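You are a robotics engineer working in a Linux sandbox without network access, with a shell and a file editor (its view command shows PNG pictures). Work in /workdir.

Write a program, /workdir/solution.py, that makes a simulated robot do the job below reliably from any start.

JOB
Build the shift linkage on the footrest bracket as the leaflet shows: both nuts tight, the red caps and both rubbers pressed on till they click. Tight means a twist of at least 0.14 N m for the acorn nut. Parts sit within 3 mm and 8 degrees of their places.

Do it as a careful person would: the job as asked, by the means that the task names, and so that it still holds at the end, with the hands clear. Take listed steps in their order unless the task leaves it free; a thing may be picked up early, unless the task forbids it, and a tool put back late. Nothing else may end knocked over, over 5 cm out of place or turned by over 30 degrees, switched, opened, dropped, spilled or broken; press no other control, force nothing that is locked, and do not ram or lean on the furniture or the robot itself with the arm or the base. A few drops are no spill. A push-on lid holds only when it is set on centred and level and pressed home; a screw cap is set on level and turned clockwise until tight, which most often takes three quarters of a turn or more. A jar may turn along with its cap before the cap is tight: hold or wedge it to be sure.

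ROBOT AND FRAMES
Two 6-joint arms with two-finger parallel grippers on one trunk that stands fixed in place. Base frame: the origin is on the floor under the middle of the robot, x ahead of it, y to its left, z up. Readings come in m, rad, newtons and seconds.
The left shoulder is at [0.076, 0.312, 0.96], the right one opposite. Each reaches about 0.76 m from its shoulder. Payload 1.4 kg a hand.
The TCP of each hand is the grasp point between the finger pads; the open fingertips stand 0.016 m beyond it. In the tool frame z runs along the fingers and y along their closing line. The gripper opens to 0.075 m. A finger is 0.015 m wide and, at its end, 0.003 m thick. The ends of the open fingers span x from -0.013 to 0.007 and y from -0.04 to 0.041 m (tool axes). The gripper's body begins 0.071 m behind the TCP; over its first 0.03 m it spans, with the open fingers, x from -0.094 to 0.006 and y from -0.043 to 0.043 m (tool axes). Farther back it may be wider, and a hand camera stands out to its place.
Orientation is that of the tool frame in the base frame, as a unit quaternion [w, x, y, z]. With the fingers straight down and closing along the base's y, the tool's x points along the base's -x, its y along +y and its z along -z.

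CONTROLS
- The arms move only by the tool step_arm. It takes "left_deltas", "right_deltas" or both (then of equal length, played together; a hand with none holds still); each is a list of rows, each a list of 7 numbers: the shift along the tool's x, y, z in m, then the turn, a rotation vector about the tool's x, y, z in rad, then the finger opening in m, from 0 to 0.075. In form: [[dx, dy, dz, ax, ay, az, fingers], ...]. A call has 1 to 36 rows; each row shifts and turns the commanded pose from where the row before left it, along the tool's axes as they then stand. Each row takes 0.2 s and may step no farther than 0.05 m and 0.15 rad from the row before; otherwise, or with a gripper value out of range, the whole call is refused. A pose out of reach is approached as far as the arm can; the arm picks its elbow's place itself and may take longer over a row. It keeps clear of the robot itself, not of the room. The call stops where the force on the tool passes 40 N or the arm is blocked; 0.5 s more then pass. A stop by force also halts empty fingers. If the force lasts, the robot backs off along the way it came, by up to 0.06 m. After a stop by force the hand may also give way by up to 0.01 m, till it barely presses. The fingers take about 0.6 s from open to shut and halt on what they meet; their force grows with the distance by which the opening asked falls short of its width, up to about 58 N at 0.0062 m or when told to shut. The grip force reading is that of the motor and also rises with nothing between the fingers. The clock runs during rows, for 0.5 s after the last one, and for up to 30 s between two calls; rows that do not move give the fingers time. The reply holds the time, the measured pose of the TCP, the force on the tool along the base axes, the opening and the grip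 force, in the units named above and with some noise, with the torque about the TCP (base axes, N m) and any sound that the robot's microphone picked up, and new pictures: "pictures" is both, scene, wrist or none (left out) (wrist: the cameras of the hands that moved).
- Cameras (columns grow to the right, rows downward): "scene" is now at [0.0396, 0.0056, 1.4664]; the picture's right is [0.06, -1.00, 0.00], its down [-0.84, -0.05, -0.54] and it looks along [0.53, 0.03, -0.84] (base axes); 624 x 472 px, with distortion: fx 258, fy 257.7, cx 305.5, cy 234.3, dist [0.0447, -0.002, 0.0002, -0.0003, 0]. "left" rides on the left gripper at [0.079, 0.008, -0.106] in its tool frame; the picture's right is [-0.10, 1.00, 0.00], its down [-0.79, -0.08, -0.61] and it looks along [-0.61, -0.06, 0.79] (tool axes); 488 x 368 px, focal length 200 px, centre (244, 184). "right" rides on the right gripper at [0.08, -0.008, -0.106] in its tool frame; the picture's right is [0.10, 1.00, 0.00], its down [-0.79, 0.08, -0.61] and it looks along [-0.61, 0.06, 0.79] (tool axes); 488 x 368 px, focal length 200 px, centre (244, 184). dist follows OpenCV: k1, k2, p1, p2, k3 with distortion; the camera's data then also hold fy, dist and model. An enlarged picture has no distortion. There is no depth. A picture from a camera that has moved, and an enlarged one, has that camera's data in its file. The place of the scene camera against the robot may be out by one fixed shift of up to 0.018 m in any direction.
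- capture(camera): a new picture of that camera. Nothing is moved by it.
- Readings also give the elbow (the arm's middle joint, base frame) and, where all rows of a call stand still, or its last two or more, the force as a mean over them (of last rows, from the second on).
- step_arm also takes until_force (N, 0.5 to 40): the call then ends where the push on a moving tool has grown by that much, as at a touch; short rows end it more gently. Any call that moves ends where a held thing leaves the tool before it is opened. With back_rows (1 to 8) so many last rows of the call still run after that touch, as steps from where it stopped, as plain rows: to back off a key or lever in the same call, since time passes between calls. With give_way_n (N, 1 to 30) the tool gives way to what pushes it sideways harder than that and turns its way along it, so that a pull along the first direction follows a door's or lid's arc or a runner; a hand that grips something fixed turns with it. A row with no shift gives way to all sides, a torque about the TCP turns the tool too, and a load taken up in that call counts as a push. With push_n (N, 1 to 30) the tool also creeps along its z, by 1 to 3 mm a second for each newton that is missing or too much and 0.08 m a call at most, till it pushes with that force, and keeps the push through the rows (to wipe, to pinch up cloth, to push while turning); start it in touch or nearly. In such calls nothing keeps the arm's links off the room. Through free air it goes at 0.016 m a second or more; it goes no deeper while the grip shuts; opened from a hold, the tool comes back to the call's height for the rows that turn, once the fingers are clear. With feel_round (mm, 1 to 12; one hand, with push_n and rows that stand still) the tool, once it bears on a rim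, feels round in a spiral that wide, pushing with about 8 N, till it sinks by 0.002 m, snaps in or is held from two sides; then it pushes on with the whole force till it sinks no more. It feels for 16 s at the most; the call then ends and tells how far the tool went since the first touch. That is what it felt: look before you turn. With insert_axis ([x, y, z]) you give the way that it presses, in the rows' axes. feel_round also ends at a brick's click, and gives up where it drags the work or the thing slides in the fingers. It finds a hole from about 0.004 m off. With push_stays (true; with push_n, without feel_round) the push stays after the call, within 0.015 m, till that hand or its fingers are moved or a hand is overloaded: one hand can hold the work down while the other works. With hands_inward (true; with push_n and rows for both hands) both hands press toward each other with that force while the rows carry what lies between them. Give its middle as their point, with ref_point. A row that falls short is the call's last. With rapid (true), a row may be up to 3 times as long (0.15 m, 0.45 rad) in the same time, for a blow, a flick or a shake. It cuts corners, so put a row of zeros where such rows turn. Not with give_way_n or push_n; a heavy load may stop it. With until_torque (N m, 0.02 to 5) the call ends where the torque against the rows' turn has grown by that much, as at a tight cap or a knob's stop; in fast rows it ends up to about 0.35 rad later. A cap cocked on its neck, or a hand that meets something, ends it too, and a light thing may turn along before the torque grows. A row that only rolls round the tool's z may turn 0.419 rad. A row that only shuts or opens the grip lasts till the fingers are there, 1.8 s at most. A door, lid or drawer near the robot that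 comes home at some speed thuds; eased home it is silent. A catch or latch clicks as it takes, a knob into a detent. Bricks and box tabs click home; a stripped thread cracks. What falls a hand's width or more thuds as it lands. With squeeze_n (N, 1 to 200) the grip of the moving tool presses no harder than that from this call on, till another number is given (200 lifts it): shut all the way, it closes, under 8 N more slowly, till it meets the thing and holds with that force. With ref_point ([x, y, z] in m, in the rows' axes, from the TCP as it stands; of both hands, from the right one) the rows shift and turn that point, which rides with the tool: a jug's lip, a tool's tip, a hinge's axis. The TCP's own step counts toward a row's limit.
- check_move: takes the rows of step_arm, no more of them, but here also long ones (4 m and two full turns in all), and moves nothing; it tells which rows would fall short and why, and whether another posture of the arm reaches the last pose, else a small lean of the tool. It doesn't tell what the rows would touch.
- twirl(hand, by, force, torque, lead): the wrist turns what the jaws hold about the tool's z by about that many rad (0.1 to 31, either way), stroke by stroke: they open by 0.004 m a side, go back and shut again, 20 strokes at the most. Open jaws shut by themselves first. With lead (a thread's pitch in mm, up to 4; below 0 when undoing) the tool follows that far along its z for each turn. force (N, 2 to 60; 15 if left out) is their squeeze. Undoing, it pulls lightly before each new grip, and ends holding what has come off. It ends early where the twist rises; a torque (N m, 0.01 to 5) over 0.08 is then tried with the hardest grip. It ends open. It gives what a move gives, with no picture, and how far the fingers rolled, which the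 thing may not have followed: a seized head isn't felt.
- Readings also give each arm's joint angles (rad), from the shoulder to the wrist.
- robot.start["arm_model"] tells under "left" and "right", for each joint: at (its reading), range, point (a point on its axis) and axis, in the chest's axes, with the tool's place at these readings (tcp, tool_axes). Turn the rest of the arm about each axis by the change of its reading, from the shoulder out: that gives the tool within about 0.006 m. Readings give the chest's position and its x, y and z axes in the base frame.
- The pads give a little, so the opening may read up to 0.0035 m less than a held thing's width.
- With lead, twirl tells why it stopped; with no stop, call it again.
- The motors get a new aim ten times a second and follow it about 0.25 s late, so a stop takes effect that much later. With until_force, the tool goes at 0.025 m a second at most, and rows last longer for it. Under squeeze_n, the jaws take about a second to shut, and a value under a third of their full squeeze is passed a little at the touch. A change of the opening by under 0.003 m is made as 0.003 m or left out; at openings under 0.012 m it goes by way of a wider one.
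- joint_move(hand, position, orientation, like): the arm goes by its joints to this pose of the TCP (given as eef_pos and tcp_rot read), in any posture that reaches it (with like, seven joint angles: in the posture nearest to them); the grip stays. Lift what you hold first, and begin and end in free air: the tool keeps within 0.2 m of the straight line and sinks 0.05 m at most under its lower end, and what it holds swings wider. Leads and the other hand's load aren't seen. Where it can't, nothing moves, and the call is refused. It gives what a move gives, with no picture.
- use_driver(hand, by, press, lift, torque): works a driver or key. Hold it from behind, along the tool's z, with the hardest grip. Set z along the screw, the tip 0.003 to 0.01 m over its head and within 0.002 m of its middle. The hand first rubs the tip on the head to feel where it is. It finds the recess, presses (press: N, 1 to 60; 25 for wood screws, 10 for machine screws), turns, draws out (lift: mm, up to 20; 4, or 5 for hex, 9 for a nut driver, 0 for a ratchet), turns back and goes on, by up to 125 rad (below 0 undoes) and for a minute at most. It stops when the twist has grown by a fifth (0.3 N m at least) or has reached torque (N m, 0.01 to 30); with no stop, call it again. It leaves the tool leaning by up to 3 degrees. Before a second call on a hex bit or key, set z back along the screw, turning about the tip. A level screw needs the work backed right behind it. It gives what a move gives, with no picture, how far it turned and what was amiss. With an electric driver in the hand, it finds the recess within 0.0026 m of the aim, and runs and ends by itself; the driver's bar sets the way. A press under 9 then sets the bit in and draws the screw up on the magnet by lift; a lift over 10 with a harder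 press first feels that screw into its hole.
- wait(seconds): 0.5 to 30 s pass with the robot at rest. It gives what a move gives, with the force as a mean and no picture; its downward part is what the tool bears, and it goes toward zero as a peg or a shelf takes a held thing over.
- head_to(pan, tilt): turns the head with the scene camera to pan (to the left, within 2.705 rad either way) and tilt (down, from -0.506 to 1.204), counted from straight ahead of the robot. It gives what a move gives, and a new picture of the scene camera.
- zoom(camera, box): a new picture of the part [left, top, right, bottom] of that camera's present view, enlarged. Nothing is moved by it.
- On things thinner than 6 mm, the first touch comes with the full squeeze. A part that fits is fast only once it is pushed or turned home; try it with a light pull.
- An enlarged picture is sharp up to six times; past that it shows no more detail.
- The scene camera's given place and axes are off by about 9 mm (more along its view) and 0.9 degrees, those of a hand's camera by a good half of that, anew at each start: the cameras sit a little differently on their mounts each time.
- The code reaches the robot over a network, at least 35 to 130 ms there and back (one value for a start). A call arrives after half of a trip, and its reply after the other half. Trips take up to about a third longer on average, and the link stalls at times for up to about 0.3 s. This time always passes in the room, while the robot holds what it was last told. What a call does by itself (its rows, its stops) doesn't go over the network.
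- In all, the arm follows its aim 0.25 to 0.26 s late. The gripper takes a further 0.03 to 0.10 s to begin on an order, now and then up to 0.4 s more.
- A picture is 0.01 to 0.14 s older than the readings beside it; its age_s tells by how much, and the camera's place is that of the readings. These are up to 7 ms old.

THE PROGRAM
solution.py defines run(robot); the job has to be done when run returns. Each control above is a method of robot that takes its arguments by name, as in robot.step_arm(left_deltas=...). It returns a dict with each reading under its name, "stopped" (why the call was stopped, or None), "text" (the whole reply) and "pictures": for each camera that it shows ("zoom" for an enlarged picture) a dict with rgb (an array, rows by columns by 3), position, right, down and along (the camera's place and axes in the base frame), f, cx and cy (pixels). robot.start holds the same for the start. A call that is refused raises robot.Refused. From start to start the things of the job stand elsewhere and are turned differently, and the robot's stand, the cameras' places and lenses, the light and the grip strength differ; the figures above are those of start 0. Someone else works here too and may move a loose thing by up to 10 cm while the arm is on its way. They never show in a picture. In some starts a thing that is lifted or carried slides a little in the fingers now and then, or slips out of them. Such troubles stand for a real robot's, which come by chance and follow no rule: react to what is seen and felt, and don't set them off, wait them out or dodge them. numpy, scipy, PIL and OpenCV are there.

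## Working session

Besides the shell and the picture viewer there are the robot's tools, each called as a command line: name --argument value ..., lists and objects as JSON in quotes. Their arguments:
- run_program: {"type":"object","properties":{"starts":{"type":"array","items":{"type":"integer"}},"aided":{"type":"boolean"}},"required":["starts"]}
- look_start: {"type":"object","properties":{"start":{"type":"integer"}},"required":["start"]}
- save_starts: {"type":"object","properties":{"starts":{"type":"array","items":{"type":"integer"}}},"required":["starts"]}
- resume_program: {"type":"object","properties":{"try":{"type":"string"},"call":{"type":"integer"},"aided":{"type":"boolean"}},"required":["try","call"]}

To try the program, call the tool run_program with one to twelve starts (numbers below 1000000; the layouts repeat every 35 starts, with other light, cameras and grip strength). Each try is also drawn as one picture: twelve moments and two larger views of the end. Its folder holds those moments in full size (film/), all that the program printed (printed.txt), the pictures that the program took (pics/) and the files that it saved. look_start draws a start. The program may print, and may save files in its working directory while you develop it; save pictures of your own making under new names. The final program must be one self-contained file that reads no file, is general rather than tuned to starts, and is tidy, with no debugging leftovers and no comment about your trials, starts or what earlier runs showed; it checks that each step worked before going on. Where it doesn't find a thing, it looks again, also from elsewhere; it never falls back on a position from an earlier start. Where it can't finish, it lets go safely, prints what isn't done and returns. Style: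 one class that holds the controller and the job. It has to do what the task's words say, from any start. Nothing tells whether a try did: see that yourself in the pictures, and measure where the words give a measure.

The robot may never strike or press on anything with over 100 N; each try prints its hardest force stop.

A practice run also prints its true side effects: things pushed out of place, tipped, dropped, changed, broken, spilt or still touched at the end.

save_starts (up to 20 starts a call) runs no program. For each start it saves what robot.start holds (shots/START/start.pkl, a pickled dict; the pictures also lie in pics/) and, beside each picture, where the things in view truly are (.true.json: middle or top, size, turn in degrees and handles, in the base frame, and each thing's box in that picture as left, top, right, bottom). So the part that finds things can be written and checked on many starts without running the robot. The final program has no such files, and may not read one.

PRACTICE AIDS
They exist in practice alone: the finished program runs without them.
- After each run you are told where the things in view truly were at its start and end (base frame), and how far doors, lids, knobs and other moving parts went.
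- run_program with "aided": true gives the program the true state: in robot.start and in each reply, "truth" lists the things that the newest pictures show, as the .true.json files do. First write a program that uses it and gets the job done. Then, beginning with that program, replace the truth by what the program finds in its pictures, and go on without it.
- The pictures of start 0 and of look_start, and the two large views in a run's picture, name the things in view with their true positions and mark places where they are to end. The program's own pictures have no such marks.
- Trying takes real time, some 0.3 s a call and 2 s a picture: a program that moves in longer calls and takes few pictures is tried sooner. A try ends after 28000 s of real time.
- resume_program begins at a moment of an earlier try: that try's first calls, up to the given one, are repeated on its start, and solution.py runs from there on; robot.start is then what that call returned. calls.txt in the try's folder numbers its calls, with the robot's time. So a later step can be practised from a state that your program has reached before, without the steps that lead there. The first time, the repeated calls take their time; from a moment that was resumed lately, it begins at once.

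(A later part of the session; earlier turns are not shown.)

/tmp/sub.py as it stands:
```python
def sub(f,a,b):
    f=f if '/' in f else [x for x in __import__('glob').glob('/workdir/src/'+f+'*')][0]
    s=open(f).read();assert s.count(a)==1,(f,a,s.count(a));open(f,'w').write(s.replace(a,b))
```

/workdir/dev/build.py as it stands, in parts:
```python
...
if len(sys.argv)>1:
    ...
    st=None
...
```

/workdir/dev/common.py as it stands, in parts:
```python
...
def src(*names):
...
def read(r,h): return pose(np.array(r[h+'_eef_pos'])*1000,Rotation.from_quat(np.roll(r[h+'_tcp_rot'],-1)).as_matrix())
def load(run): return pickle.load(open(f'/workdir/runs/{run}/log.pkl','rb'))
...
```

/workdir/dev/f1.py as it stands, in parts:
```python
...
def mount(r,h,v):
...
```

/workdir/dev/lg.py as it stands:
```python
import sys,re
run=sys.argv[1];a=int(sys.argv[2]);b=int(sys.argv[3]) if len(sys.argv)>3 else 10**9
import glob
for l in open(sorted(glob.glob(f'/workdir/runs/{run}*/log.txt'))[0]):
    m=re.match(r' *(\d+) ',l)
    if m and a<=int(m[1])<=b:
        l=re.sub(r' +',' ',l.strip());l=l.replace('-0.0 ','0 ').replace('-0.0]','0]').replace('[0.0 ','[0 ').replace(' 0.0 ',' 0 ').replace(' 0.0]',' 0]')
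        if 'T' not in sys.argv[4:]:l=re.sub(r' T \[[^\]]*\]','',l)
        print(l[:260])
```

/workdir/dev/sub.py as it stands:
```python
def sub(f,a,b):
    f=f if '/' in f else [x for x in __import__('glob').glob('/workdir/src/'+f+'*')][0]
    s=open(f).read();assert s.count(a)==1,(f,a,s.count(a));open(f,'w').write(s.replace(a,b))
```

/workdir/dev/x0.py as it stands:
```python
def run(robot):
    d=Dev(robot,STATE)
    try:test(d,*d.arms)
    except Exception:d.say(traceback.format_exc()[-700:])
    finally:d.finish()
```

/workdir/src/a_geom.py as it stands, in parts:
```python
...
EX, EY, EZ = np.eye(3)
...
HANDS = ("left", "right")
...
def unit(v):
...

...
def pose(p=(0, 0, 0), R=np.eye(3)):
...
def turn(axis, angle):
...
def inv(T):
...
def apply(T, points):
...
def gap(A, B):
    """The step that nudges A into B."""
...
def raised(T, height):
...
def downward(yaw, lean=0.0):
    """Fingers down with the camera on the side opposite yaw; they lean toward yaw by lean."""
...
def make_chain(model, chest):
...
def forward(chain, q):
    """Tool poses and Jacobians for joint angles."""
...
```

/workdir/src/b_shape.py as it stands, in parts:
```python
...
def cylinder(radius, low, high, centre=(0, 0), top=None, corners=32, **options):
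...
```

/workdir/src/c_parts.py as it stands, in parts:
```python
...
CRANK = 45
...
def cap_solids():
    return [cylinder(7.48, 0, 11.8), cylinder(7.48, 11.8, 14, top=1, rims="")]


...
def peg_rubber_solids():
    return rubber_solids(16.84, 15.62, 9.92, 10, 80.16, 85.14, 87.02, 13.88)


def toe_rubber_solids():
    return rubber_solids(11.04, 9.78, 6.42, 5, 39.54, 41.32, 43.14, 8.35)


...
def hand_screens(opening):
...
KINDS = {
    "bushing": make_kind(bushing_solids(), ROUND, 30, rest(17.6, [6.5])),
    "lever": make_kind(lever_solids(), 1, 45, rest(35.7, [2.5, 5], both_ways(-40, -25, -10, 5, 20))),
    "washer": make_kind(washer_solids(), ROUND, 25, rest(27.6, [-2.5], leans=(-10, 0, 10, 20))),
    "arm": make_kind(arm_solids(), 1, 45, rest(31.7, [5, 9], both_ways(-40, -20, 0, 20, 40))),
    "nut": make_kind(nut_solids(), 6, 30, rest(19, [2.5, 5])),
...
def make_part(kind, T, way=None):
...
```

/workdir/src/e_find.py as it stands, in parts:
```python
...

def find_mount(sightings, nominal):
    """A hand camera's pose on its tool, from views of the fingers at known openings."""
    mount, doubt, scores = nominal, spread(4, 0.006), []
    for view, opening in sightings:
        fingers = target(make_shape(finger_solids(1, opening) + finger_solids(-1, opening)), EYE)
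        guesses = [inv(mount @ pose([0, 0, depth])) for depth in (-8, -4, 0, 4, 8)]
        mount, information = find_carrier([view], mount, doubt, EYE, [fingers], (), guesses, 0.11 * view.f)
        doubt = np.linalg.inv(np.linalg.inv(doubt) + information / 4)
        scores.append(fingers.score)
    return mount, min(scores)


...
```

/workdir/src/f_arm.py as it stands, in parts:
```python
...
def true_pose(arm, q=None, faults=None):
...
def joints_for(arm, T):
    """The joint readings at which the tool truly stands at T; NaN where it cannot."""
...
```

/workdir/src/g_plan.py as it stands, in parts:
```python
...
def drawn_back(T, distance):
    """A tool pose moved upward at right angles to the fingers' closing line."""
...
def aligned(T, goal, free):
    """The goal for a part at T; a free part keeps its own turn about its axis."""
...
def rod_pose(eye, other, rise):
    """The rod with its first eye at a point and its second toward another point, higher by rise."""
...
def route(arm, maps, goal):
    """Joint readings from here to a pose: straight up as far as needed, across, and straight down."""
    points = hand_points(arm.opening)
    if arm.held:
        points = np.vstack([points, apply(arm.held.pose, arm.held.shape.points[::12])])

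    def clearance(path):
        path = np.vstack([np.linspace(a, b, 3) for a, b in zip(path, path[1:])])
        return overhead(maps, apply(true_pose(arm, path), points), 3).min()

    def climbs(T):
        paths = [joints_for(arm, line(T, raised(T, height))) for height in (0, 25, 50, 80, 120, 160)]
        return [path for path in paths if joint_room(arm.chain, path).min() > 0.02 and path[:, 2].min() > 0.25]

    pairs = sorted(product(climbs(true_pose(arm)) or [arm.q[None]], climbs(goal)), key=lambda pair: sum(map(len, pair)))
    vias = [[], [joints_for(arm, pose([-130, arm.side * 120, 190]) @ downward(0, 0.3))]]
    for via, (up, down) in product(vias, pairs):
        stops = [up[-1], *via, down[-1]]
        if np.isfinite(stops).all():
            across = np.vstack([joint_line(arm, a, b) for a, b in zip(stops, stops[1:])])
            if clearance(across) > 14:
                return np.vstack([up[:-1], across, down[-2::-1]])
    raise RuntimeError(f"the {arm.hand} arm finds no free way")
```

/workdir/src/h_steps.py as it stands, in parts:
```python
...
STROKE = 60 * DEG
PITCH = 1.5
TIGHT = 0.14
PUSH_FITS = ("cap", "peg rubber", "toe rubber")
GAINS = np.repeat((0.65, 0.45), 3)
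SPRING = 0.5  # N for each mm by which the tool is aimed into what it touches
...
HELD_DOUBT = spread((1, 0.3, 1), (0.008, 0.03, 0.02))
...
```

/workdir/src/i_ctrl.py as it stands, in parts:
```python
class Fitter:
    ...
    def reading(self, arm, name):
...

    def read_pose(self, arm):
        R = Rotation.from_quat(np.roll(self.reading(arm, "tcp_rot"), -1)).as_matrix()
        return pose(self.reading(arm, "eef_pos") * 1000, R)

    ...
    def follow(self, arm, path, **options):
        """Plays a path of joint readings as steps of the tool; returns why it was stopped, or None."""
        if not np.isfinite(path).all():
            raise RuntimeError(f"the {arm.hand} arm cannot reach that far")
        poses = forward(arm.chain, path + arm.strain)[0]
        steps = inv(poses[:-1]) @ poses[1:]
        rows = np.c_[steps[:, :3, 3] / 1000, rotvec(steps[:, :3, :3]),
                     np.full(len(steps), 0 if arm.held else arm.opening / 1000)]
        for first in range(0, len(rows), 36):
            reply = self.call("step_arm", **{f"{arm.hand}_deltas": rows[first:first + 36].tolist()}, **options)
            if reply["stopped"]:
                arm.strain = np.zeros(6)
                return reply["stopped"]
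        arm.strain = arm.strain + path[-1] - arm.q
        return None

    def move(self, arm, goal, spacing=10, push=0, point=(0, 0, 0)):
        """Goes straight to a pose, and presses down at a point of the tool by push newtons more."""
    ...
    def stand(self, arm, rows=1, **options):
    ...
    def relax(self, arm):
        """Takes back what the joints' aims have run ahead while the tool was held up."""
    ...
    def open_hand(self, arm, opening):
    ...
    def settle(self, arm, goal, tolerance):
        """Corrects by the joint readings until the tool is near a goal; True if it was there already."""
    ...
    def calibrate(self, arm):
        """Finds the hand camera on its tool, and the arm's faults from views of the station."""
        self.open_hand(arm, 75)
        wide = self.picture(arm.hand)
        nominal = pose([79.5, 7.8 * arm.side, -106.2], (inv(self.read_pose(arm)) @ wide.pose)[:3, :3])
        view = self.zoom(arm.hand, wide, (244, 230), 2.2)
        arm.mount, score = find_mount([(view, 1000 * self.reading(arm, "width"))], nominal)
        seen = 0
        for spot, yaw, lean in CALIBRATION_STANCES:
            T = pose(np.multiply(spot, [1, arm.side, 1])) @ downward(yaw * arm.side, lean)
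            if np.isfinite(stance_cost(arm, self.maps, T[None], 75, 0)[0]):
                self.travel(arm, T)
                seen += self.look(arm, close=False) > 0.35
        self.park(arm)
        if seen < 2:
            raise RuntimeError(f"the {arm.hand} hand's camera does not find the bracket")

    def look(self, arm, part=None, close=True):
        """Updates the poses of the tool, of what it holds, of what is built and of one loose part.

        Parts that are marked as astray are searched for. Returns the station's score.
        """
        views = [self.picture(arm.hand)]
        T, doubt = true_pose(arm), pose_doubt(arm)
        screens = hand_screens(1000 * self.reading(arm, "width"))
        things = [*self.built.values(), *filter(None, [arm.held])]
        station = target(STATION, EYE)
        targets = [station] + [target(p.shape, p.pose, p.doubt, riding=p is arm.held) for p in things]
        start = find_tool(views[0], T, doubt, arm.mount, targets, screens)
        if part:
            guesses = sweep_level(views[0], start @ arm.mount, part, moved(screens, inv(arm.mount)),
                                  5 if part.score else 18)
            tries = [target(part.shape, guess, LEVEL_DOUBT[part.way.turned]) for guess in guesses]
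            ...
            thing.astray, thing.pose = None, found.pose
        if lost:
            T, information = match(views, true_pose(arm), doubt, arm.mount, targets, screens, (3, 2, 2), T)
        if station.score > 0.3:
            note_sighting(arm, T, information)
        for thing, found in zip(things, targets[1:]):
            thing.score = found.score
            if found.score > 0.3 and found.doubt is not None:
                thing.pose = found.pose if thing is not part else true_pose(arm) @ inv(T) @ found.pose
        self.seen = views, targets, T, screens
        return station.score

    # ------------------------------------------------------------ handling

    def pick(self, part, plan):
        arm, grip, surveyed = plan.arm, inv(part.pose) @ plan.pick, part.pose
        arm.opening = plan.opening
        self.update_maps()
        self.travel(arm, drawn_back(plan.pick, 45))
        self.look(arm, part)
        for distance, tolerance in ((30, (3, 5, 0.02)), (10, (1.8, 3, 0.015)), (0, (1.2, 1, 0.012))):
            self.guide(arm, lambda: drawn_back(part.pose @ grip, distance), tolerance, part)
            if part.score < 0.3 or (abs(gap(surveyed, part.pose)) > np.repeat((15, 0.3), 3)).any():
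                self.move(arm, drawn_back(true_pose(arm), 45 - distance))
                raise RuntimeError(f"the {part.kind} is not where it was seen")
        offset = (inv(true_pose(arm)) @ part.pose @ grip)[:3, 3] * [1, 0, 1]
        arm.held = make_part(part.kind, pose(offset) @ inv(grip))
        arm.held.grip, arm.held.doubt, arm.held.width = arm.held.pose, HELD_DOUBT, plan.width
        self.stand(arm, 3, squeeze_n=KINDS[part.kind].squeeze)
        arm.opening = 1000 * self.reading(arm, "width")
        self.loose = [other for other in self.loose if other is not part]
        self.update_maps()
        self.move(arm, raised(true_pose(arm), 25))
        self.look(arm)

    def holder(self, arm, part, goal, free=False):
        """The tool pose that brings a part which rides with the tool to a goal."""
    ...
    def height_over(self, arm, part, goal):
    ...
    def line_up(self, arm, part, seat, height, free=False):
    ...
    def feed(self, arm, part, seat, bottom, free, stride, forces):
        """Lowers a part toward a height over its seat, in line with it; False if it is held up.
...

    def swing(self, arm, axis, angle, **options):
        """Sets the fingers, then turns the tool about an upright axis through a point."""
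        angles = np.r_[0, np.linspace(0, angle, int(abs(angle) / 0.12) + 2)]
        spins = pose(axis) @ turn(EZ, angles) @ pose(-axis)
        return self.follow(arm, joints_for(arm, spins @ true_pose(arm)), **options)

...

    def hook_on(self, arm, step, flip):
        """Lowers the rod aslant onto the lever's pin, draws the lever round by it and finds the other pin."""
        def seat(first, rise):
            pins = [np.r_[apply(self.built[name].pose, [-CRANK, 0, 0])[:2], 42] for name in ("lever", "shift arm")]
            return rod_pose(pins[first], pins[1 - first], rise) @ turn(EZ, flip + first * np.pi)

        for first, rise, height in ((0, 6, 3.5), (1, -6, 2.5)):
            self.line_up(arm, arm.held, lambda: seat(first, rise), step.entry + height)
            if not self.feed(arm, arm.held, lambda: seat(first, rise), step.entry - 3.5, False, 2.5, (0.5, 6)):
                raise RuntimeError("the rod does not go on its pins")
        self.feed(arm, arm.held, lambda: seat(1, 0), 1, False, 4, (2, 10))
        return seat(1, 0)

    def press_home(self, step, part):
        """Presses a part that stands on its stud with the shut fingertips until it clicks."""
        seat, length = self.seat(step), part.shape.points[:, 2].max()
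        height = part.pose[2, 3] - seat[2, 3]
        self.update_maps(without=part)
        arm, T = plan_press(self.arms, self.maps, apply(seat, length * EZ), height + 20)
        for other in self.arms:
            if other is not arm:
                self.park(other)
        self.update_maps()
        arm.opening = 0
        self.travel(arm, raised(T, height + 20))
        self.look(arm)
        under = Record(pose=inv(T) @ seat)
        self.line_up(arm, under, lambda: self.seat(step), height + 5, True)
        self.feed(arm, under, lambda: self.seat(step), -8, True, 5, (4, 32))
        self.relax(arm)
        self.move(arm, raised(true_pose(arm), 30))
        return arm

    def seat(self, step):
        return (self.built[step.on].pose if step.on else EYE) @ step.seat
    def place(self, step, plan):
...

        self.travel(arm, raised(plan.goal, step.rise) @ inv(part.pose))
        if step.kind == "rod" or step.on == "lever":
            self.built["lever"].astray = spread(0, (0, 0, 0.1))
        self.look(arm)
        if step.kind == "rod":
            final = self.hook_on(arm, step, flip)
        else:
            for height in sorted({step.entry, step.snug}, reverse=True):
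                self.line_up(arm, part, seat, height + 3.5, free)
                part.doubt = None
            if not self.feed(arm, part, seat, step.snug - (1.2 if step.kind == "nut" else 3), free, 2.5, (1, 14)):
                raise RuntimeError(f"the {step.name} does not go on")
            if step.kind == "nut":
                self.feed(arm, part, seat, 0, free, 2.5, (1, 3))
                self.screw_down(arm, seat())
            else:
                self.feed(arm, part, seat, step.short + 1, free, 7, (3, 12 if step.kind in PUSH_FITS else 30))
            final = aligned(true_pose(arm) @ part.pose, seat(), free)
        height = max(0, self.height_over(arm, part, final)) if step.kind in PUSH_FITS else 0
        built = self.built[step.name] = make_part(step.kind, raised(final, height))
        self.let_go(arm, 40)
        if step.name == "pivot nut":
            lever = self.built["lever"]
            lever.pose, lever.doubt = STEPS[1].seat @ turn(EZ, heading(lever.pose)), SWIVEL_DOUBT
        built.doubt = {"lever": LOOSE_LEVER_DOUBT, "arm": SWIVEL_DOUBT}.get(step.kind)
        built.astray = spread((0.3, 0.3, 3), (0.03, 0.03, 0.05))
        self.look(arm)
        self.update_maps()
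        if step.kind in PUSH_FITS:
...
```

```bash
cd /workdir; for r in 028 033 034; do grep -n PICK runs/${r}*/log.txt; done; python3 dev/lg.py 033 0 | tail -22 | cut -c1-230; python3 dev/lg.py 034 0 | head -32 | cut -c1-230
```

```text
1: 404 PICK nut left cost 0.03 direct from [6.0 170.0 0.0] z [-1.5 -0.9 -9.8] x [-8.4 -5.1 1.7] place z [0.9 1.5 -9.8] x [4.9 8.5 1.7] open 34
9: 420 PICK nut left cost 0.0 direct from [94.0 202.0 0.0] z [0.0 -0.0 -10.0] x [-8.7 5.0 -0.0] place z [-0.0 -0.0 -10.0] x [5.0 8.7 -0.0] open 34
2: 404 PICK nut left cost 0.13 direct from [6.0 170.0 0.0] z [-1.5 -0.9 -9.8] x [-8.4 -5.1 1.7] place z [-0.9 1.5 -9.8] x [-4.9 8.5 1.7] open 34
11: 420 PICK nut left cost 0.5 direct from [94.0 202.0 0.0] z [0.0 -0.0 -10.0] x [-8.7 5.0 -0.0] place z [0.0 -0.0 -10.0] x [-5.0 8.7 -0.0] open 34
2: 404 PICK nut left cost 0.13 direct from [6.0 170.0 0.0] z [-1.5 -0.9 -9.8] x [-8.4 -5.1 1.7] place z [-0.9 1.5 -9.8] x [-4.9 8.5 1.7] open 34
11: 420 PICK nut left cost 0.5 direct from [94.0 202.0 0.0] z [0.0 -0.0 -10.0] x [-8.7 5.0 -0.0] place z [0.0 -0.0 -10.0] x [-5.0 8.7 -0.0] open 34
536: 985 PICK nut left cost 2.46 direct from [84.0 28.0 0.0] z [-1.2 -1.2 -9.8] x [-7.0 -7.0 1.7] place z [-0.4 1.7 -9.8] x [-2.5 9.5 1.7] open 27
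427 step l 3 cmd [-0.1 0.9 -20.3] at [96.9 200.2 31.1] F [-3.6 -0.9 0.7] w 33.9/0
429 look sc 0.77/504 d [0 0.5 -0.2 0 -0.1 0.1] built 0.00 0.77 0.00 0.00 lv 2.7 nut 0.49 at [95.0 202.3 -0.1] 158.1
430 step l 2 cmd [-1.5 0.8 0] at [96.9 201.6 29.6] F [0.9 -0.3 -0.3] w 33.9/0
432 look sc 0.79/562 d [-0.4 -0.9 -0.5 0.1 0 -0.1] built 0.00 0.66 0.00 0.00 lv 2.7 nut 0.42 at [94.5 202.2 -0.1] 155.6
433 step l 1 cmd [-1.0 0.8 1.2] at [93.9 202.7 26.7] F [1.5 -0.2 -0.2] w 33.9/0
434 step l 1 cmd [0.7 -0.5 4.2] at [95.0 202.5 31.3] F [2.8 -0.5 -1.2] w 33.9/0
436 look sc 0.76/538 d [-0.1 -0.4 -0.4 0.1 0 -0.1] built 0.00 0.61 0.00 0.00 lv 2.8 nut 0.56 at [94.7 201.9 -0.1] 153.8
437 step l 1 cmd [0.3 -0.3 0] at [94.8 202.5 30.1] F [0.6 0.4 -0.2] w 33.9/0
439 look sc 0.79/519 d [-0.3 0.8 0.1 -0.1 0.1 0.2] built 0.00 0.65 0.00 0.00 lv 2.8 nut 0.52 at [94.8 202.2 -0.1] 155.8
440 step l 1 cmd [0.7 -0.7 -9.2] at [98.2 202.0 28.7] F [-0.7 0 -0.7] w 33.9/0
441 step l 1 cmd [-2.0 -0.1 -7.8] at [94.7 201.7 18.1] F [3.4 0 -0.1] w 33.9/0
442 step l 1 cmd [0.3 0.2 1.9] at [94.4 201.7 18.3] F [1.6 -0.2 -0.5] w 33.9/0
443 step l 1 cmd [0.6 0.2 1.7] at [95.4 202.6 20.0] F [1.6 0 0.6] w 33.9/0
445 look sc 0.81/473 d [-0.2 -0.5 -0.4 -0.1 0.2 -0.1] built 0.00 0.64 0.00 0.00 lv 2.7 nut 0.55 at [94.9 201.7 0] 154.7
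446 step l 1 cmd [0.2 -0.4 0.8] at [95.3 202.6 19.7] F [2.5 0.3 -0.3] w 33.9/0
447 step l 1 cmd [0.1 -0.7 0.8] at [95.5 201.0 21.4] F [-0.3 0.3 0.1] w 33.9/0
449 look sc 0.79/492 d [0.6 1.3 0.3 -0.1 -0.1 0.1] built 0.00 0.60 0.00 0.00 lv 2.8 nut 0.53 at [95.0 201.9 -0.1] 155.4
450 step l 3 cmd [0 0 0] at [95.3 202.1 20.8] F [-1.1 0 0.4] w 18.6/26 {'squeeze_n': 30}
451 step l 3 cmd [-0.1 -0.2 25.0] at [93.2 200.9 41.8] F [0.2 1.5 -0.8] w 18.6/26
453 look sc 0.77/618 d [-0.1 0.5 -0.3 0.1 -0.1 0] built 0.00 0.78 0.00 0.00 lv 2.7 held 0.54 slid [-1.6 0 -1.0 0.1 -1.7 0.3] at [93.6 201.1 20.7] tilt [-1.0 0.8] yaw 155.0 TRUE [93.0 201.0 31.0] t0 y155.0
453 the left arm finds no free way
453 CHECKPOINT end
396 STEP pivot nut
404 PICK nut left cost 0.13 direct from [6.0 170.0 0] z [-1.5 -0.9 -9.8] x [-8.4 -5.1 1.7] place z [-0.9 1.5 -9.8] x [-4.9 8.5 1.7] open 34
405 step l 19 cmd [183.1 -241.8 -215.5] at [5.9 172.0 68.0] F [-1.7 0.9 -0.2] w 33.9/0
407 look sc 0.71/1116 d [-0.2 0.5 -0.6 0.2 -0.2 0.1] built 0.90 0.73 0.40 0.00 lv 2.9 nut 0.01 at [6.0 170.0 0] 151.0
408 step l 2 cmd [1.4 -0.5 -18.2] at [9.2 171.3 50.6] F [-0.2 -0.8 0.3] w 33.9/0
410 look sc 0.70/1049 d [-0.1 0.6 -0.2 -0.1 0 0.1] built 0.71 0.65 0.50 0.00 lv 2.8 nut 0.04 at [6.0 170.0 0] 151.0
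411 step l 2 cmd [0.2 -0.3 15.0] at [6.7 172.4 56.4] F [0.2 0 -0.6] w 33.9/0
411 the nut is not where it was seen
411 STEP pivot nut
412 step l 19 cmd [-227.1 216.3 207.6] at [-179.8 421.4 259.1] F [1.1 0 -0.2] w 33.9/0
420 PICK nut left cost 0.5 direct from [94.0 202.0 0] z [0 0 -10.0] x [-8.7 5.0 0] place z [0 0 -10.0] x [-5.0 8.7 0] open 34
421 step l 22 cmd [153.7 -347.2 -197.5] at [88.0 202.0 66.9] F [-0.9 0.3 0.8] w 33.9/0
423 look sc 0.65/753 d [-0.2 0 -0.6 0 0.3 0] built 0.31 0.66 0.11 0.00 lv 2.6 nut 0.53 at [95.6 201.1 0] 151.1
424 step l 2 cmd [8.3 0 -15.2] at [96.7 201.1 51.2] F [-2.0 1.4 -0.3] w 33.9/0
426 look sc 0.75/676 d [-0.8 0.9 -0.1 -0.1 0 0.1] built 0.22 0.62 0.00 0.00 lv 0.9 nut 0.65 at [94.7 201.7 -0.1] 150.5
427 step l 3 cmd [-0.2 -0.1 -20.2] at [99.5 201.7 32.7] F [0.1 -1.2 0.7] w 33.9/0
428 step l 1 cmd [-4.5 -0.4 -1.1] at [92.1 202.7 25.5] F [1.4 0.7 -0.8] w 33.9/0
429 step l 1 cmd [3.1 -0.6 5.5] at [97.9 201.2 33.1] F [3.7 -0.5 0.2] w 33.9/0
430 step l 1 cmd [-1.9 0.1 -1.4] at [93.4 202.6 28.6] F [-2.2 0.6 -0.1] w 33.9/0
432 look sc 0.77/485 d [-0.5 -1.0 -0.4 0.1 0 0] built 0.00 0.63 0.00 0.00 lv 1.9 nut 0.55 at [94.6 201.9 -0.1] 151.0
433 step l 1 cmd [1.3 0.2 1.8] at [93.2 201.3 29.3] F [-0.3 -0.2 -1.0] w 33.9/0
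434 step l 1 cmd [1.2 0.3 1.1] at [96.2 200.7 32.0] F [1.5 0.1 -0.4] w 33.9/0
436 look sc 0.78/515 d [-0.3 0.3 -0.2 0 0 0] built 0.00 0.75 0.00 0.00 lv 2.5 nut 0.52 at [95.0 202.1 0] 161.0
437 step l 2 cmd [-0.9 0.6 -0.4] at [95.6 199.2 34.6] F [-1.9 0.6 0.1] w 33.9/0
438 step l 1 cmd [-0.2 1.8 -3.6] at [97.2 200.4 33.3] F [-3.4 0.2 0.5] w 33.9/0
440 look sc 0.80/629 d [-0.5 -1.6 0.4 -0.1 0 -0.1] built 0.00 0.61 0.00 0.00 lv 2.8 nut 0.56 at [94.6 201.8 -0.1] 150.6
441 step l 2 cmd [-0.6 1.7 -1.8] at [95.6 203.2 30.1] F [-3.2 -0.1 -0.1] w 33.9/0
443 look sc 0.67/485 d [1.0 0.8 -0.8 0 -0.2 0.1] built 0.00 0.68 0.00 0.00 lv 2.4 nut 0.55 at [94.8 200.5 -0.2] 151.3
444 step l 1 cmd [-0.5 -3.7 -8.4] at [97.0 201.0 23.0] F [1.5 0.3 1.1] w 33.9/0
445 step l 1 cmd [-1.1 -0.5 -1.4] at [95.4 200.4 21.2] F [-2.7 0.4 1.0] w 33.9/0
447 look sc 0.77/461 d [-0.9 0.7 0.5 0.1 0.2 0] built 0.00 0.62 0.00 0.00 lv 2.6 nut 0.48 at [94.7 201.8 -0.2] 153.1
448 step l 1 cmd [0.3 0.4 -0.5] at [93.3 200.6 19.2] F [-1.5 0.7 0.4] w 33.9/0Traceback (most recent call last):
  File "/workdir/dev/lg.py", line 9, in <module>
    print(l[:260])
    ~~~~~^^^^^^^^^
BrokenPipeError: [Errno 32] Broken pipe
```

```bash
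cd /workdir; python3 dev/lg.py 025 0 | grep -E "held|STEP|BUILT" | sed -E 's/look sc [^ ]+ d \[[^]]*\]//; s/built( [0-9.]+)+//; s/slid \[[^]]*\]//' | cut -c1-130
```

```text
157 STEP lever
182   held 0.69  at [30.1 257.7 16.0] tilt [1.0 -0.7] yaw -15.5 TRUE [42.0 242.0 40.0] t1 y-15.0
185   held 0.74  at [-1.1 36.8 85.2] tilt [-0.3 -0.4] yaw -0.5 TRUE [13.0 27.0 108.0] t1 y0.0
192   held 0.69  at [-4.9 40.5 58.0] tilt [-0.8 0.3] yaw 0.2 TRUE [10.0 31.0 81.0] t1 y0.0
196   held 0.73  at [-4.3 39.6 59.9] tilt [0.3 0] yaw 0.3 TRUE [11.0 30.0 83.0] t1 y0.0
200   held 0.71  at [-5.9 40.6 45.6] tilt [0.1 0.1] yaw 0.3 TRUE [9.0 31.0 69.0] t1 y0.0
203   held 0.72  at [-5.4 40.4 43.5] tilt [0.1 0.1] yaw 0.2 TRUE [10.0 31.0 67.0] t1 y0.0
206   held 0.70  at [-5.7 40.5 40.6] tilt [0.5 -0.1] yaw 0.2 TRUE [10.0 31.0 64.0] t1 y0.0
209   held 0.72  at [-4.5 40.0 38.7] tilt [0 0.1] yaw 0.1 TRUE [11.0 30.0 62.0] t1 y0.0
212   held 0.72  at [-4.5 40.0 38.6] tilt [-0.1 0.2] yaw 0.1 TRUE [11.0 30.0 62.0] t1 y0.0
215   held 0.70  at [-4.0 39.9 36.2] tilt [-0.2 0.2] yaw 0.1 TRUE [11.0 30.0 60.0] t1 y0.0
218   held 0.68  at [-3.8 39.9 35.9] tilt [-0.3 0.3] yaw 0.1 TRUE [11.0 30.0 60.0] t1 y0.0
221   held 0.68  at [-3.9 39.9 35.8] tilt [-0.3 0.2] yaw 0.1 TRUE [11.0 30.0 60.0] t1 y0.0
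224   held 0.67  at [-4.0 39.9 35.9] tilt [-0.3 0.2] yaw 0.1 TRUE [11.0 30.0 60.0] t1 y0.0
227   held 0.68  at [-4.0 39.9 36.0] tilt [-0.2 0.1] yaw 0.1 TRUE [11.0 30.0 60.0] t1 y0.0
230   held 0.21  at [-4.2 39.9 28.2] tilt [-0.1 0] yaw -0.1 TRUE [12.0 30.0 54.0] t1 y3.0
235 STEP washer
265   lv -4.2 held 0.74  at [-76.2 253.7 37.4] tilt [1.2 -0.1] yaw 0 TRUE [-77.0 254.0 39.0] t0 y0.0
268   lv -4.2 held 0.70  at [-3.3 40.8 81.8] tilt [-0.9 -0.4] yaw -119.6 TRUE [-3.0 42.0 83.0] t1 y240.0
272   lv -4.2 held 0.58  at [-4.5 40.0 58.2] tilt [0.1 0.7] yaw -119.5 TRUE [-4.0 41.0 60.0] t1 y240.0
278   lv -4.2 held 0.65  at [-6.2 39.4 59.0] tilt [-0.2 -0.6] yaw -119.8 TRUE [-6.0 40.0 61.0] t0 y240.0
283   lv -4.2 held 0.65  at [-6.0 39.5 59.0] tilt [0 -0.3] yaw -119.8 TRUE [-5.0 40.0 60.0] t1 y240.0
286   lv -4.2 held 0.66  at [-5.8 39.5 59.0] tilt [-0.1 -0.3] yaw -119.9 TRUE [-5.0 40.0 60.0] t1 y240.0
289   lv -4.2 held 0.64  at [-5.0 39.1 59.0] tilt [-0.3 -0.2] yaw -119.9 TRUE [-4.0 40.0 60.0] t1 y240.0
292   lv -4.2 held 0.61  at [-3.1 39.5 57.9] tilt [-0.3 0.4] yaw -119.8 TRUE [-2.0 40.0 59.0] t1 y240.0
295   lv -4.2 held 0.64  at [-4.4 40.3 54.5] tilt [0.1 0.1] yaw -119.8 TRUE [-4.0 41.0 56.0] t1 y240.0
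298   lv -4.2 held 0.59  at [-4.4 40.2 54.4] tilt [0.1 0.1] yaw -119.9 TRUE [-4.0 41.0 56.0] t1 y240.0
301   lv -4.2 held 0.56  at [-5.3 39.7 52.1] tilt [0.4 0.3] yaw -120.0 TRUE [-5.0 40.0 53.0] t6 y240.0
304   lv -4.2 held 0.50  at [-5.5 39.7 49.3] tilt [0.2 0.2] yaw -120.0 TRUE [-5.0 40.0 51.0] t6 y240.0
307   lv -4.2 held 0.47  at [-5.5 39.7 46.9] tilt [0.2 0.2] yaw -120.1 TRUE [-5.0 40.0 48.0] t6 y240.0
312 STEP shift arm
346   lv -1.7 held 0.75  at [4.7 -184.5 21.4] tilt [-1.0 0.2] yaw -171.1 TRUE [23.0 -181.0 37.0] t0 y189.0
349   lv 0.2 held 0.64  at [-7.5 -100.5 84.0] tilt [-0.8 -0.6] yaw -0.6 TRUE [-26.0 -100.0 99.0] t1 y0.0
354   lv 0 held 0.55  at [-5.8 -99.2 58.7] tilt [0.1 0.2] yaw 0.2 TRUE [-24.0 -98.0 74.0] t1 y0.0
358   lv -0.3 held 0.54  at [-5.2 -100.1 44.6] tilt [0.1 0.3] yaw 0.2 TRUE [-23.0 -100.0 60.0] t1 y0.0
364   lv -0.4 held 0.53  at [-5.1 -100.2 44.5] tilt [0 0] yaw -0.2 TRUE [-23.0 -100.0 60.0] t1 y0.0
369   lv -0.5 held 0.59  at [-5.5 -100.2 46.5] tilt [0 -0.1] yaw -0.1 TRUE [-23.0 -100.0 62.0] t1 y0.0
372   lv -0.5 held 0.53  at [-5.2 -99.9 46.5] tilt [-0.1 -0.1] yaw -0.1 TRUE [-23.0 -99.0 62.0] t1 y0.0
375   lv -0.5 held 0.47  at [-4.4 -99.1 46.3] tilt [-0.2 -0.3] yaw -0.1 TRUE [-22.0 -99.0 61.0] t1 y0.0
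378   lv -0.1 held 0.60  at [-6.3 -99.9 43.6] tilt [0.4 -0.1] yaw 0.2 TRUE [-24.0 -100.0 59.0] t0 y0.0
381   lv -0.5 held 0.57  at [-5.7 -99.7 41.6] tilt [0.2 -0.3] yaw 0.2 TRUE [-24.0 -100.0 56.0] t1 y0.0
384   lv -0.4 held 0.58  at [-5.8 -100.0 39.4] tilt [0.4 0.1] yaw 0.2 TRUE [-24.0 -100.0 55.0] t0 y0.0
387   lv -1.4 held 0.59  at [-4.6 -100.9 32.3] tilt [1.1 0.1] yaw 0.4 TRUE [-24.0 -100.0 48.0] t1 y0.0
390   lv -1.2 held 0.58  at [-5.2 -100.1 26.7] tilt [0.5 0] yaw -0.3 TRUE [-24.0 -100.0 42.0] t1 y0.0
```

```bash
cd /workdir; python3 dev/lg.py 023 0 | grep -E "held|STEP|BUILT" | sed -E 's/look sc [^ ]+ d \[[^]]*\]//; s/built( [0-9.]+)+//; s/slid \[[^]]*\]//' | cut -c1-130
```

```text
219   held 0.68  at [-6.0 40.3 41.7] tilt [-0.2 0.2] yaw 0.1 TRUE [9.0 30.0 65.0] t0 y0.0
226   held 0.73  at [-5.8 39.4 47.8] tilt [0.1 -0.3] yaw 7.7 TRUE [11.0 31.0 71.0] t1 y8.0
229   held 0.74  at [-5.4 39.5 47.4] tilt [0 -0.2] yaw 7.8 TRUE [11.0 31.0 70.0] t0 y8.0
232   held 0.72  at [-5.4 39.7 45.9] tilt [0.2 0.2] yaw 8.3 TRUE [11.0 32.0 69.0] t1 y8.0
235   held 0.73  at [-6.2 40.2 42.6] tilt [0.5 0] yaw 8.2 TRUE [11.0 32.0 65.0] t1 y8.0
238   held 0.72  at [-5.5 39.9 39.7] tilt [0.4 0.1] yaw 8.3 TRUE [11.0 32.0 63.0] t1 y8.0
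241   held 0.73  at [-5.3 39.9 37.6] tilt [0.2 0.1] yaw 8.2 TRUE [11.0 32.0 60.0] t1 y8.0
247   held 0.70  at [-5.0 39.8 36.2] tilt [0 0.1] yaw 8.3 TRUE [11.0 32.0 60.0] t1 y8.0
251   held 0.69  at [-6.3 40.2 42.6] tilt [-0.1 0.2] yaw 8.2 TRUE [10.0 32.0 65.0] t1 y8.0
256   held 0.72  at [-5.4 39.4 46.9] tilt [-0.2 -0.2] yaw 15.7 TRUE [12.0 34.0 70.0] t0 y16.0
259   held 0.72  at [-5.7 39.6 44.9] tilt [-0.1 -0.2] yaw 15.6 TRUE [12.0 34.0 68.0] t0 y16.0
262   held 0.68  at [-5.7 39.6 41.2] tilt [0.1 0] yaw 15.9 TRUE [12.0 34.0 64.0] t1 y16.0
265   held 0.68  at [-5.6 39.6 41.1] tilt [0 0.1] yaw 15.8 TRUE [12.0 34.0 64.0] t1 y16.0
268   held 0.67  at [-5.4 40.2 39.2] tilt [0 0.1] yaw 15.9 TRUE [12.0 35.0 62.0] t1 y16.0
271   held 0.65  at [-5.5 39.8 36.7] tilt [0.1 0] yaw 16.2 TRUE [12.0 34.0 60.0] t1 y16.0
277   held 0.64  at [-5.1 39.8 36.2] tilt [-0.1 0.1] yaw 16.5 TRUE [12.0 34.0 60.0] t1 y17.0
281   held 0.61  at [-6.3 40.3 42.2] tilt [-0.3 0.2] yaw 16.2 TRUE [11.0 35.0 65.0] t1 y17.0
286   held 0.55  at [-5.4 39.8 47.8] tilt [-0.1 -0.3] yaw 29.8 TRUE [13.0 38.0 70.0] t1 y30.0
289   held 0.54  at [-5.4 39.8 47.5] tilt [-0.1 -0.3] yaw 29.8 TRUE [13.0 38.0 70.0] t1 y30.0
292   held 0.56  at [-5.4 39.9 44.5] tilt [0.1 0.1] yaw 29.9 TRUE [13.0 39.0 67.0] t1 y30.0
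295   held 0.54  at [-5.3 40.0 44.1] tilt [0.1 0.1] yaw 30.0 TRUE [13.0 39.0 67.0] t1 y30.0
298   held 0.56  at [-5.3 40.0 42.3] tilt [0.1 0.1] yaw 30.0 TRUE [13.0 39.0 65.0] t1 y30.0
301   held 0.54  at [-5.5 39.9 36.9] tilt [0.1 0] yaw 30.1 TRUE [13.0 39.0 60.0] t1 y30.0
307   held 0.55  at [-5.0 39.7 36.1] tilt [-0.1 0] yaw 30.3 TRUE [13.0 39.0 59.0] t1 y31.0
311   held 0.55  at [-6.5 40.0 42.1] tilt [-0.1 0] yaw 30.1 TRUE [12.0 39.0 65.0] t1 y31.0
316   held 0.58  at [-5.0 39.8 47.3] tilt [0.4 0.5] yaw -9.3 TRUE [8.0 28.0 70.0] t1 y-9.0
320   held 0.59  at [-5.1 39.7 43.8] tilt [-0.1 0.1] yaw -10.0 TRUE [8.0 27.0 66.0] t1 y-10.0
323   held 0.59  at [-5.1 39.7 43.8] tilt [-0.1 0.1] yaw -10.1 TRUE [8.0 27.0 66.0] t1 y-10.0
326   held 0.56  at [-5.4 39.7 44.0] tilt [-0.2 0] yaw -10.1 TRUE [8.0 27.0 67.0] t1 y-10.0
329   held 0.58  at [-5.4 39.7 44.0] tilt [-0.1 0] yaw -10.1 TRUE [8.0 27.0 67.0] t1 y-10.0
332   held 0.58  at [-5.2 39.7 44.0] tilt [-0.1 0] yaw -10.1 TRUE [8.0 27.0 67.0] t1 y-10.0
335   held 0.59  at [-5.2 39.7 42.0] tilt [0 0] yaw -10.1 TRUE [8.0 27.0 65.0] t1 y-10.0
338   held 0.57  at [-5.3 39.8 39.4] tilt [0.3 -0.2] yaw -10.1 TRUE [8.0 27.0 62.0] t1 y-10.0
341   held 0.58  at [-5.4 39.9 37.9] tilt [0.4 -0.2] yaw -10.1 TRUE [8.0 27.0 60.0] t1 y-10.0
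347   held 0.57  at [-5.5 39.9 36.8] tilt [-0.1 0] yaw -10.1 TRUE [8.0 27.0 59.0] t1 y-10.0
351   held 0.55  at [-5.9 40.1 41.6] tilt [-0.1 0] yaw -10.0 TRUE [7.0 27.0 64.0] t1 y-10.0
357   held 0.56  at [-5.6 39.6 47.3] tilt [0.1 0] yaw -25.2 TRUE [4.0 24.0 70.0] t1 y-25.0
360   held 0.56  at [-5.4 39.5 46.4] tilt [0.1 0] yaw -25.2 TRUE [4.0 24.0 69.0] t1 y-25.0
363   held 0.55  at [-5.5 39.7 40.7] tilt [-0.2 0.2] yaw -25.2 TRUE [4.0 24.0 63.0] t1 y-25.0
366   held 0.55  at [-5.4 39.7 39.3] tilt [0 0.1] yaw -25.2 TRUE [4.0 24.0 62.0] t1 y-25.0
369   held 0.56  at [-5.4 39.8 37.7] tilt [0 0.1] yaw -25.2 TRUE [4.0 24.0 60.0] t1 y-25.0
375   held 0.56  at [-5.3 39.7 36.6] tilt [0.1 0] yaw -25.0 TRUE [4.0 24.0 59.0] t1 y-24.0
```

```bash
cd /workdir; export OMP_NUM_THREADS=1; python3 - <<'E'
exec(open('dev/sub.py').read())
sub('c_','cylinder(7.48, 0, 11.8), cylinder(7.48, 11.8, 14, top=1, rims="")','cylinder(7.5, 0, 11.7), cylinder(7.5, 11.7, 14, top=1, rims="")')
sub('c_','16.84, 15.62, 9.92, 10, 80.16, 85.14, 87.02, 13.88','16.9, 15.6, 9.9, 10, 80.2, 85.1, 87, 13.9')
sub('c_','11.04, 9.78, 6.42, 5, 39.54, 41.32, 43.14, 8.35','11, 9.7, 6.3, 5, 39.3, 41.2, 43, 8.4')
sub('e_','def find_mount(','''def along_sight(part, fitted, eye, down):
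    """A held part's fitted pose, slid along the line of sight toward where it was gripped.

    Its size in a picture tells its distance poorly, and if it has slid in the fingers, then downward.
    """
    middle = part.shape.points.mean(0)
    spot = apply(fitted, middle)
    ray = spot - eye
    by_grip = ray @ np.linalg.inv(0.5 ** 2 * np.eye(3) + 2 ** 2 * np.outer(down, down))
    by_size = part.shape.points.var(0).sum() / 0.12 ** 2
    return pose(ray * (by_grip @ (apply(part.grip, middle) - spot)) / (by_grip @ ray + by_size)) @ fitted


def find_mount(''')
sub('i_','''                thing.pose = found.pose if thing is not part else true_pose(arm) @ inv(T) @ found.pose
''','''                thing.pose = found.pose
                if thing is part:
                    thing.pose = true_pose(arm) @ inv(T) @ found.pose
                elif thing is arm.held:
                    thing.pose = along_sight(thing, found.pose, arm.mount[:3, 3], T[2, :3])
''')
sub('i_','''        offset = (inv(true_pose(arm)) @ part.pose @ grip)[:3, 3] * [1, 0, 1]
        arm.held = make_part(part.kind, pose(offset) @ inv(grip))
        arm.held.grip, arm.held.doubt, arm.held.width = arm.held.pose, HELD_DOUBT, plan.width
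        self.stand(arm, 3, squeeze_n=KINDS[part.kind].squeeze)
        arm.opening = 1000 * self.reading(arm, "width")
''','''        arm.opening = 0
        self.stand(arm, 3, squeeze_n=KINDS[part.kind].squeeze)
        if abs(self.width(arm) - plan.width + 1) > 4:
            self.open_hand(arm, plan.opening)
            self.move(arm, drawn_back(true_pose(arm), 45))
            raise RuntimeError(f"the fingers did not shut on the {part.kind}")
        self.look(arm, part)
        offset = (inv(true_pose(arm)) @ part.pose @ grip)[:3, 3] * [1, 0, 1]
        arm.held, arm.opening = make_part(part.kind, pose(offset) @ inv(grip)), self.width(arm)
        arm.held.grip, arm.held.doubt, arm.held.width = arm.held.pose, HELD_DOUBT, plan.width
''')
sub('i_','''    def read_pose(''','''    def width(self, arm):
        return 1000 * float(self.reading(arm, "width"))

    def read_pose(''')
sub('i_','[(view, 1000 * self.reading(arm, "width"))]','[(view, self.width(arm))]')
sub('i_','hand_screens(1000 * self.reading(arm, "width"))','hand_screens(self.width(arm))')
sub('i_','''            if reply["stopped"]:
''','''            if arm.held and self.width(arm) < arm.held.width / 2:
                lost, arm.held, arm.opening, arm.strain = arm.held, None, 0, np.zeros(6)
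                raise RuntimeError(f"the {lost.kind} has slipped out of the fingers")
            if reply["stopped"]:
''')
s=open('src/i_ctrl.py').read()
a=s.index('    def swing(');b=s.index('    def hook_on(')
s=s[:a]+'''    def tap_on(self, arm, seat, height, enter, free):
        """Lines the held part up over a stud's top and lets it enter.

        Where it meets the top instead, it is lifted and aimed nearer to or farther from the camera.
        """
        part = arm.held
        for shift, force in TAPS:
            T = true_pose(arm)
            sight = apply(T, part.pose[:3, 3]) - apply(T, arm.mount[:3, 3])
            part.pose, part.doubt = pose(shift * unit(sight * [1, 1, 0]) @ T[:3, :3]) @ part.pose, None
            self.line_up(arm, part, seat, height + 3.5, free)
            if enter(force):
                return
            self.relax(arm)
            self.move(arm, self.holder(arm, part, raised(seat(), height + 6), free))
            part.doubt = HELD_DOUBT
            self.look(arm)
        raise RuntimeError(f"the {part.kind} does not go on")

    def swing(self, arm, axis, angle, **options):
        """Sets the fingers, then turns the tool about an upright axis through a point."""
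        angles = np.r_[0, np.linspace(0, angle, int(abs(angle) / 0.12) + 2)]
        spins = pose(axis) @ turn(EZ, angles) @ pose(-axis)
        return self.follow(arm, joints_for(arm, spins @ true_pose(arm)), **options)

    def twist(self, arm):
        """The wrist's torque against a clockwise turn."""
        return -self.reading(arm, "torque") @ self.read_pose(arm)[:3, 2]

    def catch_thread(self, arm, step, force):
        """Turns the nut by one stroke under a push; True if it then stands a light pull."""
        seat = self.seat(step)
        self.feed(arm, arm.held, lambda: seat, 0, True, 2.5, (1, force))
        if self.height_over(arm, arm.held, seat) > step.entry - 0.3:
            return False
        self.swing(arm, seat[:3, 3], -STROKE)
        self.relax(arm)
        before = self.height_over(arm, arm.held, seat)
        self.move(arm, true_pose(arm), push=-6, point=arm.held.pose[:3, 3])
        caught = self.height_over(arm, arm.held, seat) < before + 3
        if caught:
            self.relax(arm)
        else:
            arm.strain = np.zeros(6)
            self.swing(arm, seat[:3, 3], STROKE)
        return caught

    def tighten(self, arm, axis, idle):
        """Turns on by small steps; True once the nut has twice borne well over the twist that is asked for."""
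        firm = 0
        for _ in range(10):
            self.swing(arm, axis, -0.03, squeeze_n=45)
            self.stand(arm, 2)
            firm += self.twist(arm) - idle > 1.5 * TIGHT
            if firm == 2:
                return True
        return False

    def screw_down(self, arm, seat):
        """Turns the held nut, which has caught its thread, down stroke by stroke until it is tight."""
        nut, axis = arm.held, seat[:3, 3]
        height, idle = THREAD_START, []
        start = pose(axis) @ turn(EZ, STROKE) @ pose(-axis) @ self.holder(arm, nut, seat, free=True)
        for count in range(60):
            turned = gap(true_pose(arm), start)[5]
            height = max(0, height - PITCH * turned / 2 / np.pi)
            arm.held, arm.opening, arm.strain = None, nut.width + 11, np.zeros(6)
            self.swing(arm, axis, turned)
            if count % 4 == 0:
                self.look(arm)
            self.settle(arm, raised(start, height), (1.8, 1.5, 0.03))
            arm.held = nut
            if not self.swing(arm, axis, -STROKE, until_torque=TIGHT, squeeze_n=20):
                idle.append(self.twist(arm))
            elif self.tighten(arm, axis, np.median(idle or [0.05])):
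                arm.strain = np.zeros(6)
                return
        raise RuntimeError("the nut does not get tight")

'''+s[b:]
a=s.index('    def hook_on(');b=s.index('    def press_home(')
s=s[:a]+'''    def hook_on(self, arm, step, flip):
        """Lowers the rod aslant onto the lever's pin, draws the lever round by it and finds the other pin."""
        def seat(first, rise):
            pins = [np.r_[apply(self.built[name].pose, [-CRANK, 0, 0])[:2], 42] for name in ("lever", "shift arm")]
            return rod_pose(pins[first], pins[1 - first], rise) @ turn(EZ, flip + first * np.pi)

        for aim in (lambda: seat(0, 6), lambda: seat(1, -6)):
            self.tap_on(arm, aim, step.entry - 0.5,
                        lambda force: self.feed(arm, arm.held, aim, step.entry - 3.5, False, 2.5, (0.5, force)), False)
        self.feed(arm, arm.held, lambda: seat(1, 0), 1, False, 4, (2, 10))
        return seat(1, 0)

'''+s[b:]
a=s.index('''        else:
            for height in sorted({step.entry''');b=s.index('            final = aligned(true_pose(arm) @ part.pose, seat(), free)')
s=s[:a]+'''        else:
            if step.kind == "nut":
                self.tap_on(arm, seat, step.entry, lambda force: self.catch_thread(arm, step, force), free)
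                self.screw_down(arm, seat())
            else:
                for height in sorted({step.entry, step.snug}, reverse=True):
                    self.tap_on(arm, seat, height,
                                lambda force: self.feed(arm, part, seat, height - 3, free, 2.5, (1, force)), free)
                self.feed(arm, part, seat, step.short + 1, free, 7, (3, 12 if step.kind in PUSH_FITS else 30))
'''+s[b:]
open('src/i_ctrl.py','w').write(s)
sub('h_','PITCH = 1.5\n','PITCH = 1.5\nTHREAD_START = 8.5\nTAPS = [(0, 4), (0, 7), (1.2, 5), (-1.2, 5), (0, 12), (2.4, 6), (-2.4, 6)]  # shift of the aim, push in N\n')
sub('g_','''    vias = [[], [joints_for(arm, pose([-130, arm.side * 120, 190]) @ downward(0, 0.3))]]
    for via, (up, down) in product(vias, pairs):
        stops = [up[-1], *via, down[-1]]
        if np.isfinite(stops).all():
''','''    for lift, (up, down) in product((0, 0.25, 0.5), pairs):
        shoulder = np.eye(6)[1] * -lift
        stops = np.array([up[-1], up[-1] + shoulder, down[-1] + shoulder, down[-1]] if lift else [up[-1], down[-1]])
        if np.isfinite(stops).all():
''')
E
cat > tmp/t.py <<'E'
exec(open('/workdir/dev/common.py').read());src('c_parts','e_find','f_arm')
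s=pickle.load(open(glob.glob('/workdir/shots/0/start.pkl')[0],'rb'))
for h in HANDS:
  c=make_chain(s['arm_model'][h],np.array(s['chest position']));print(forward(c,c.at)[0][:3,3],forward(c,c.at-np.eye(6)[1]*.25)[0][:3,3])
E
python3 tmp/t.py; python3 dev/build.py r2 025 end
```

```text
[256.4 471.9 993.6] [ 243.58  462.79 1051.8 ]
[ 268.8 -453.5 1014.2] [ 250.96 -442.84 1071.4 ]
call 396
```

resume_program --try "025_start1" --call 396 --aided true

```text
start 1: the program ran to its end; ended at 1272 s after 847 calls; force stops 0; side effects: sl rod is still touched; picture: runs/038_start1/film.png
truly, at the start (base frame, m): pivot bushing middle [0.385, 0.429, 0.748], turned 31.0 degrees; shift lever middle [0.462, 0.321, 0.768], turned -105.0 degrees; thrust washer middle [0.34, 0.335, 0.759], turned -90.0 degrees; shift arm middle [0.438, -0.101, 0.76], turned 99.0 degrees; shift rod middle [0.535, 0.07, 0.764], turned -90.0 degrees; acorn nut middle [0.421, 0.25, 0.753], turned 61.0 degrees; acorn nut middle [0.354, -0.307, 0.749], turned 111.0 degrees; rod retaining cap middle [0.54, 0.25, 0.751], turned -90.0 degrees; rod retaining cap middle [0.446, -0.184, 0.751], turned 149.0 degrees; small toe rubber middle [0.61, -0.109, 0.75], turned -8.0 degrees; large foot peg rubber middle [0.48, -0.228, 0.76], turned 95.0 degrees; footrest bracket middle [0.415, 0.08, 0.797], turned -90.0 degrees; blue job tray middle [0.44, 0.08, 0.746], turned -90.0 degrees; washer rest middle [0.34, 0.335, 0.751], turned -90.0 degrees; adjuster nut middle [0.386, -0.38, 0.752], turned -90.0 degrees; rod rest middle [0.535, 0.07, 0.752], turned -90.0 degrees
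truly, at the end (base frame, m): shift lever middle [0.425, 0.111, 0.798], turned -89.0 degrees; thrust washer middle [0.41, 0.121, 0.787], turned 147.0 degrees; shift arm middle [0.392, -0.019, 0.786], turned -91.0 degrees; shift rod middle [0.365, 0.048, 0.807], turned -83.0 degrees; acorn nut middle [0.41, 0.12, 0.798], turned 24.0 degrees; acorn nut middle [0.41, -0.02, 0.798], turned 21.0 degrees; rod retaining cap middle [0.446, -0.184, 0.751], turned 149.0 degrees; small toe rubber middle [0.61, -0.109, 0.75], turned -8.0 degrees; large foot peg rubber middle [0.48, -0.228, 0.76], turned 95.0 degrees; footrest bracket middle [0.415, 0.08, 0.797], turned -90.0 degrees; blue job tray middle [0.44, 0.08, 0.746], turned -90.0 degrees; rod rest middle [0.535, 0.07, 0.752], turned -90.0 degrees; lock spring middle [0.387, -0.46, 0.756], turned -90.0 degrees; adjuster nut middle [0.386, -0.38, 0.752], turned -90.0 degrees; release parts board middle [0.423, -0.45, 0.75], turned -90.0 degrees; outer release ramp middle [0.443, -0.505, 0.752], turned -90.0 degrees
411 the nut is not where it was seen
627 done pivot nut
847 done shaft nut
1243 the rod does not go on
```

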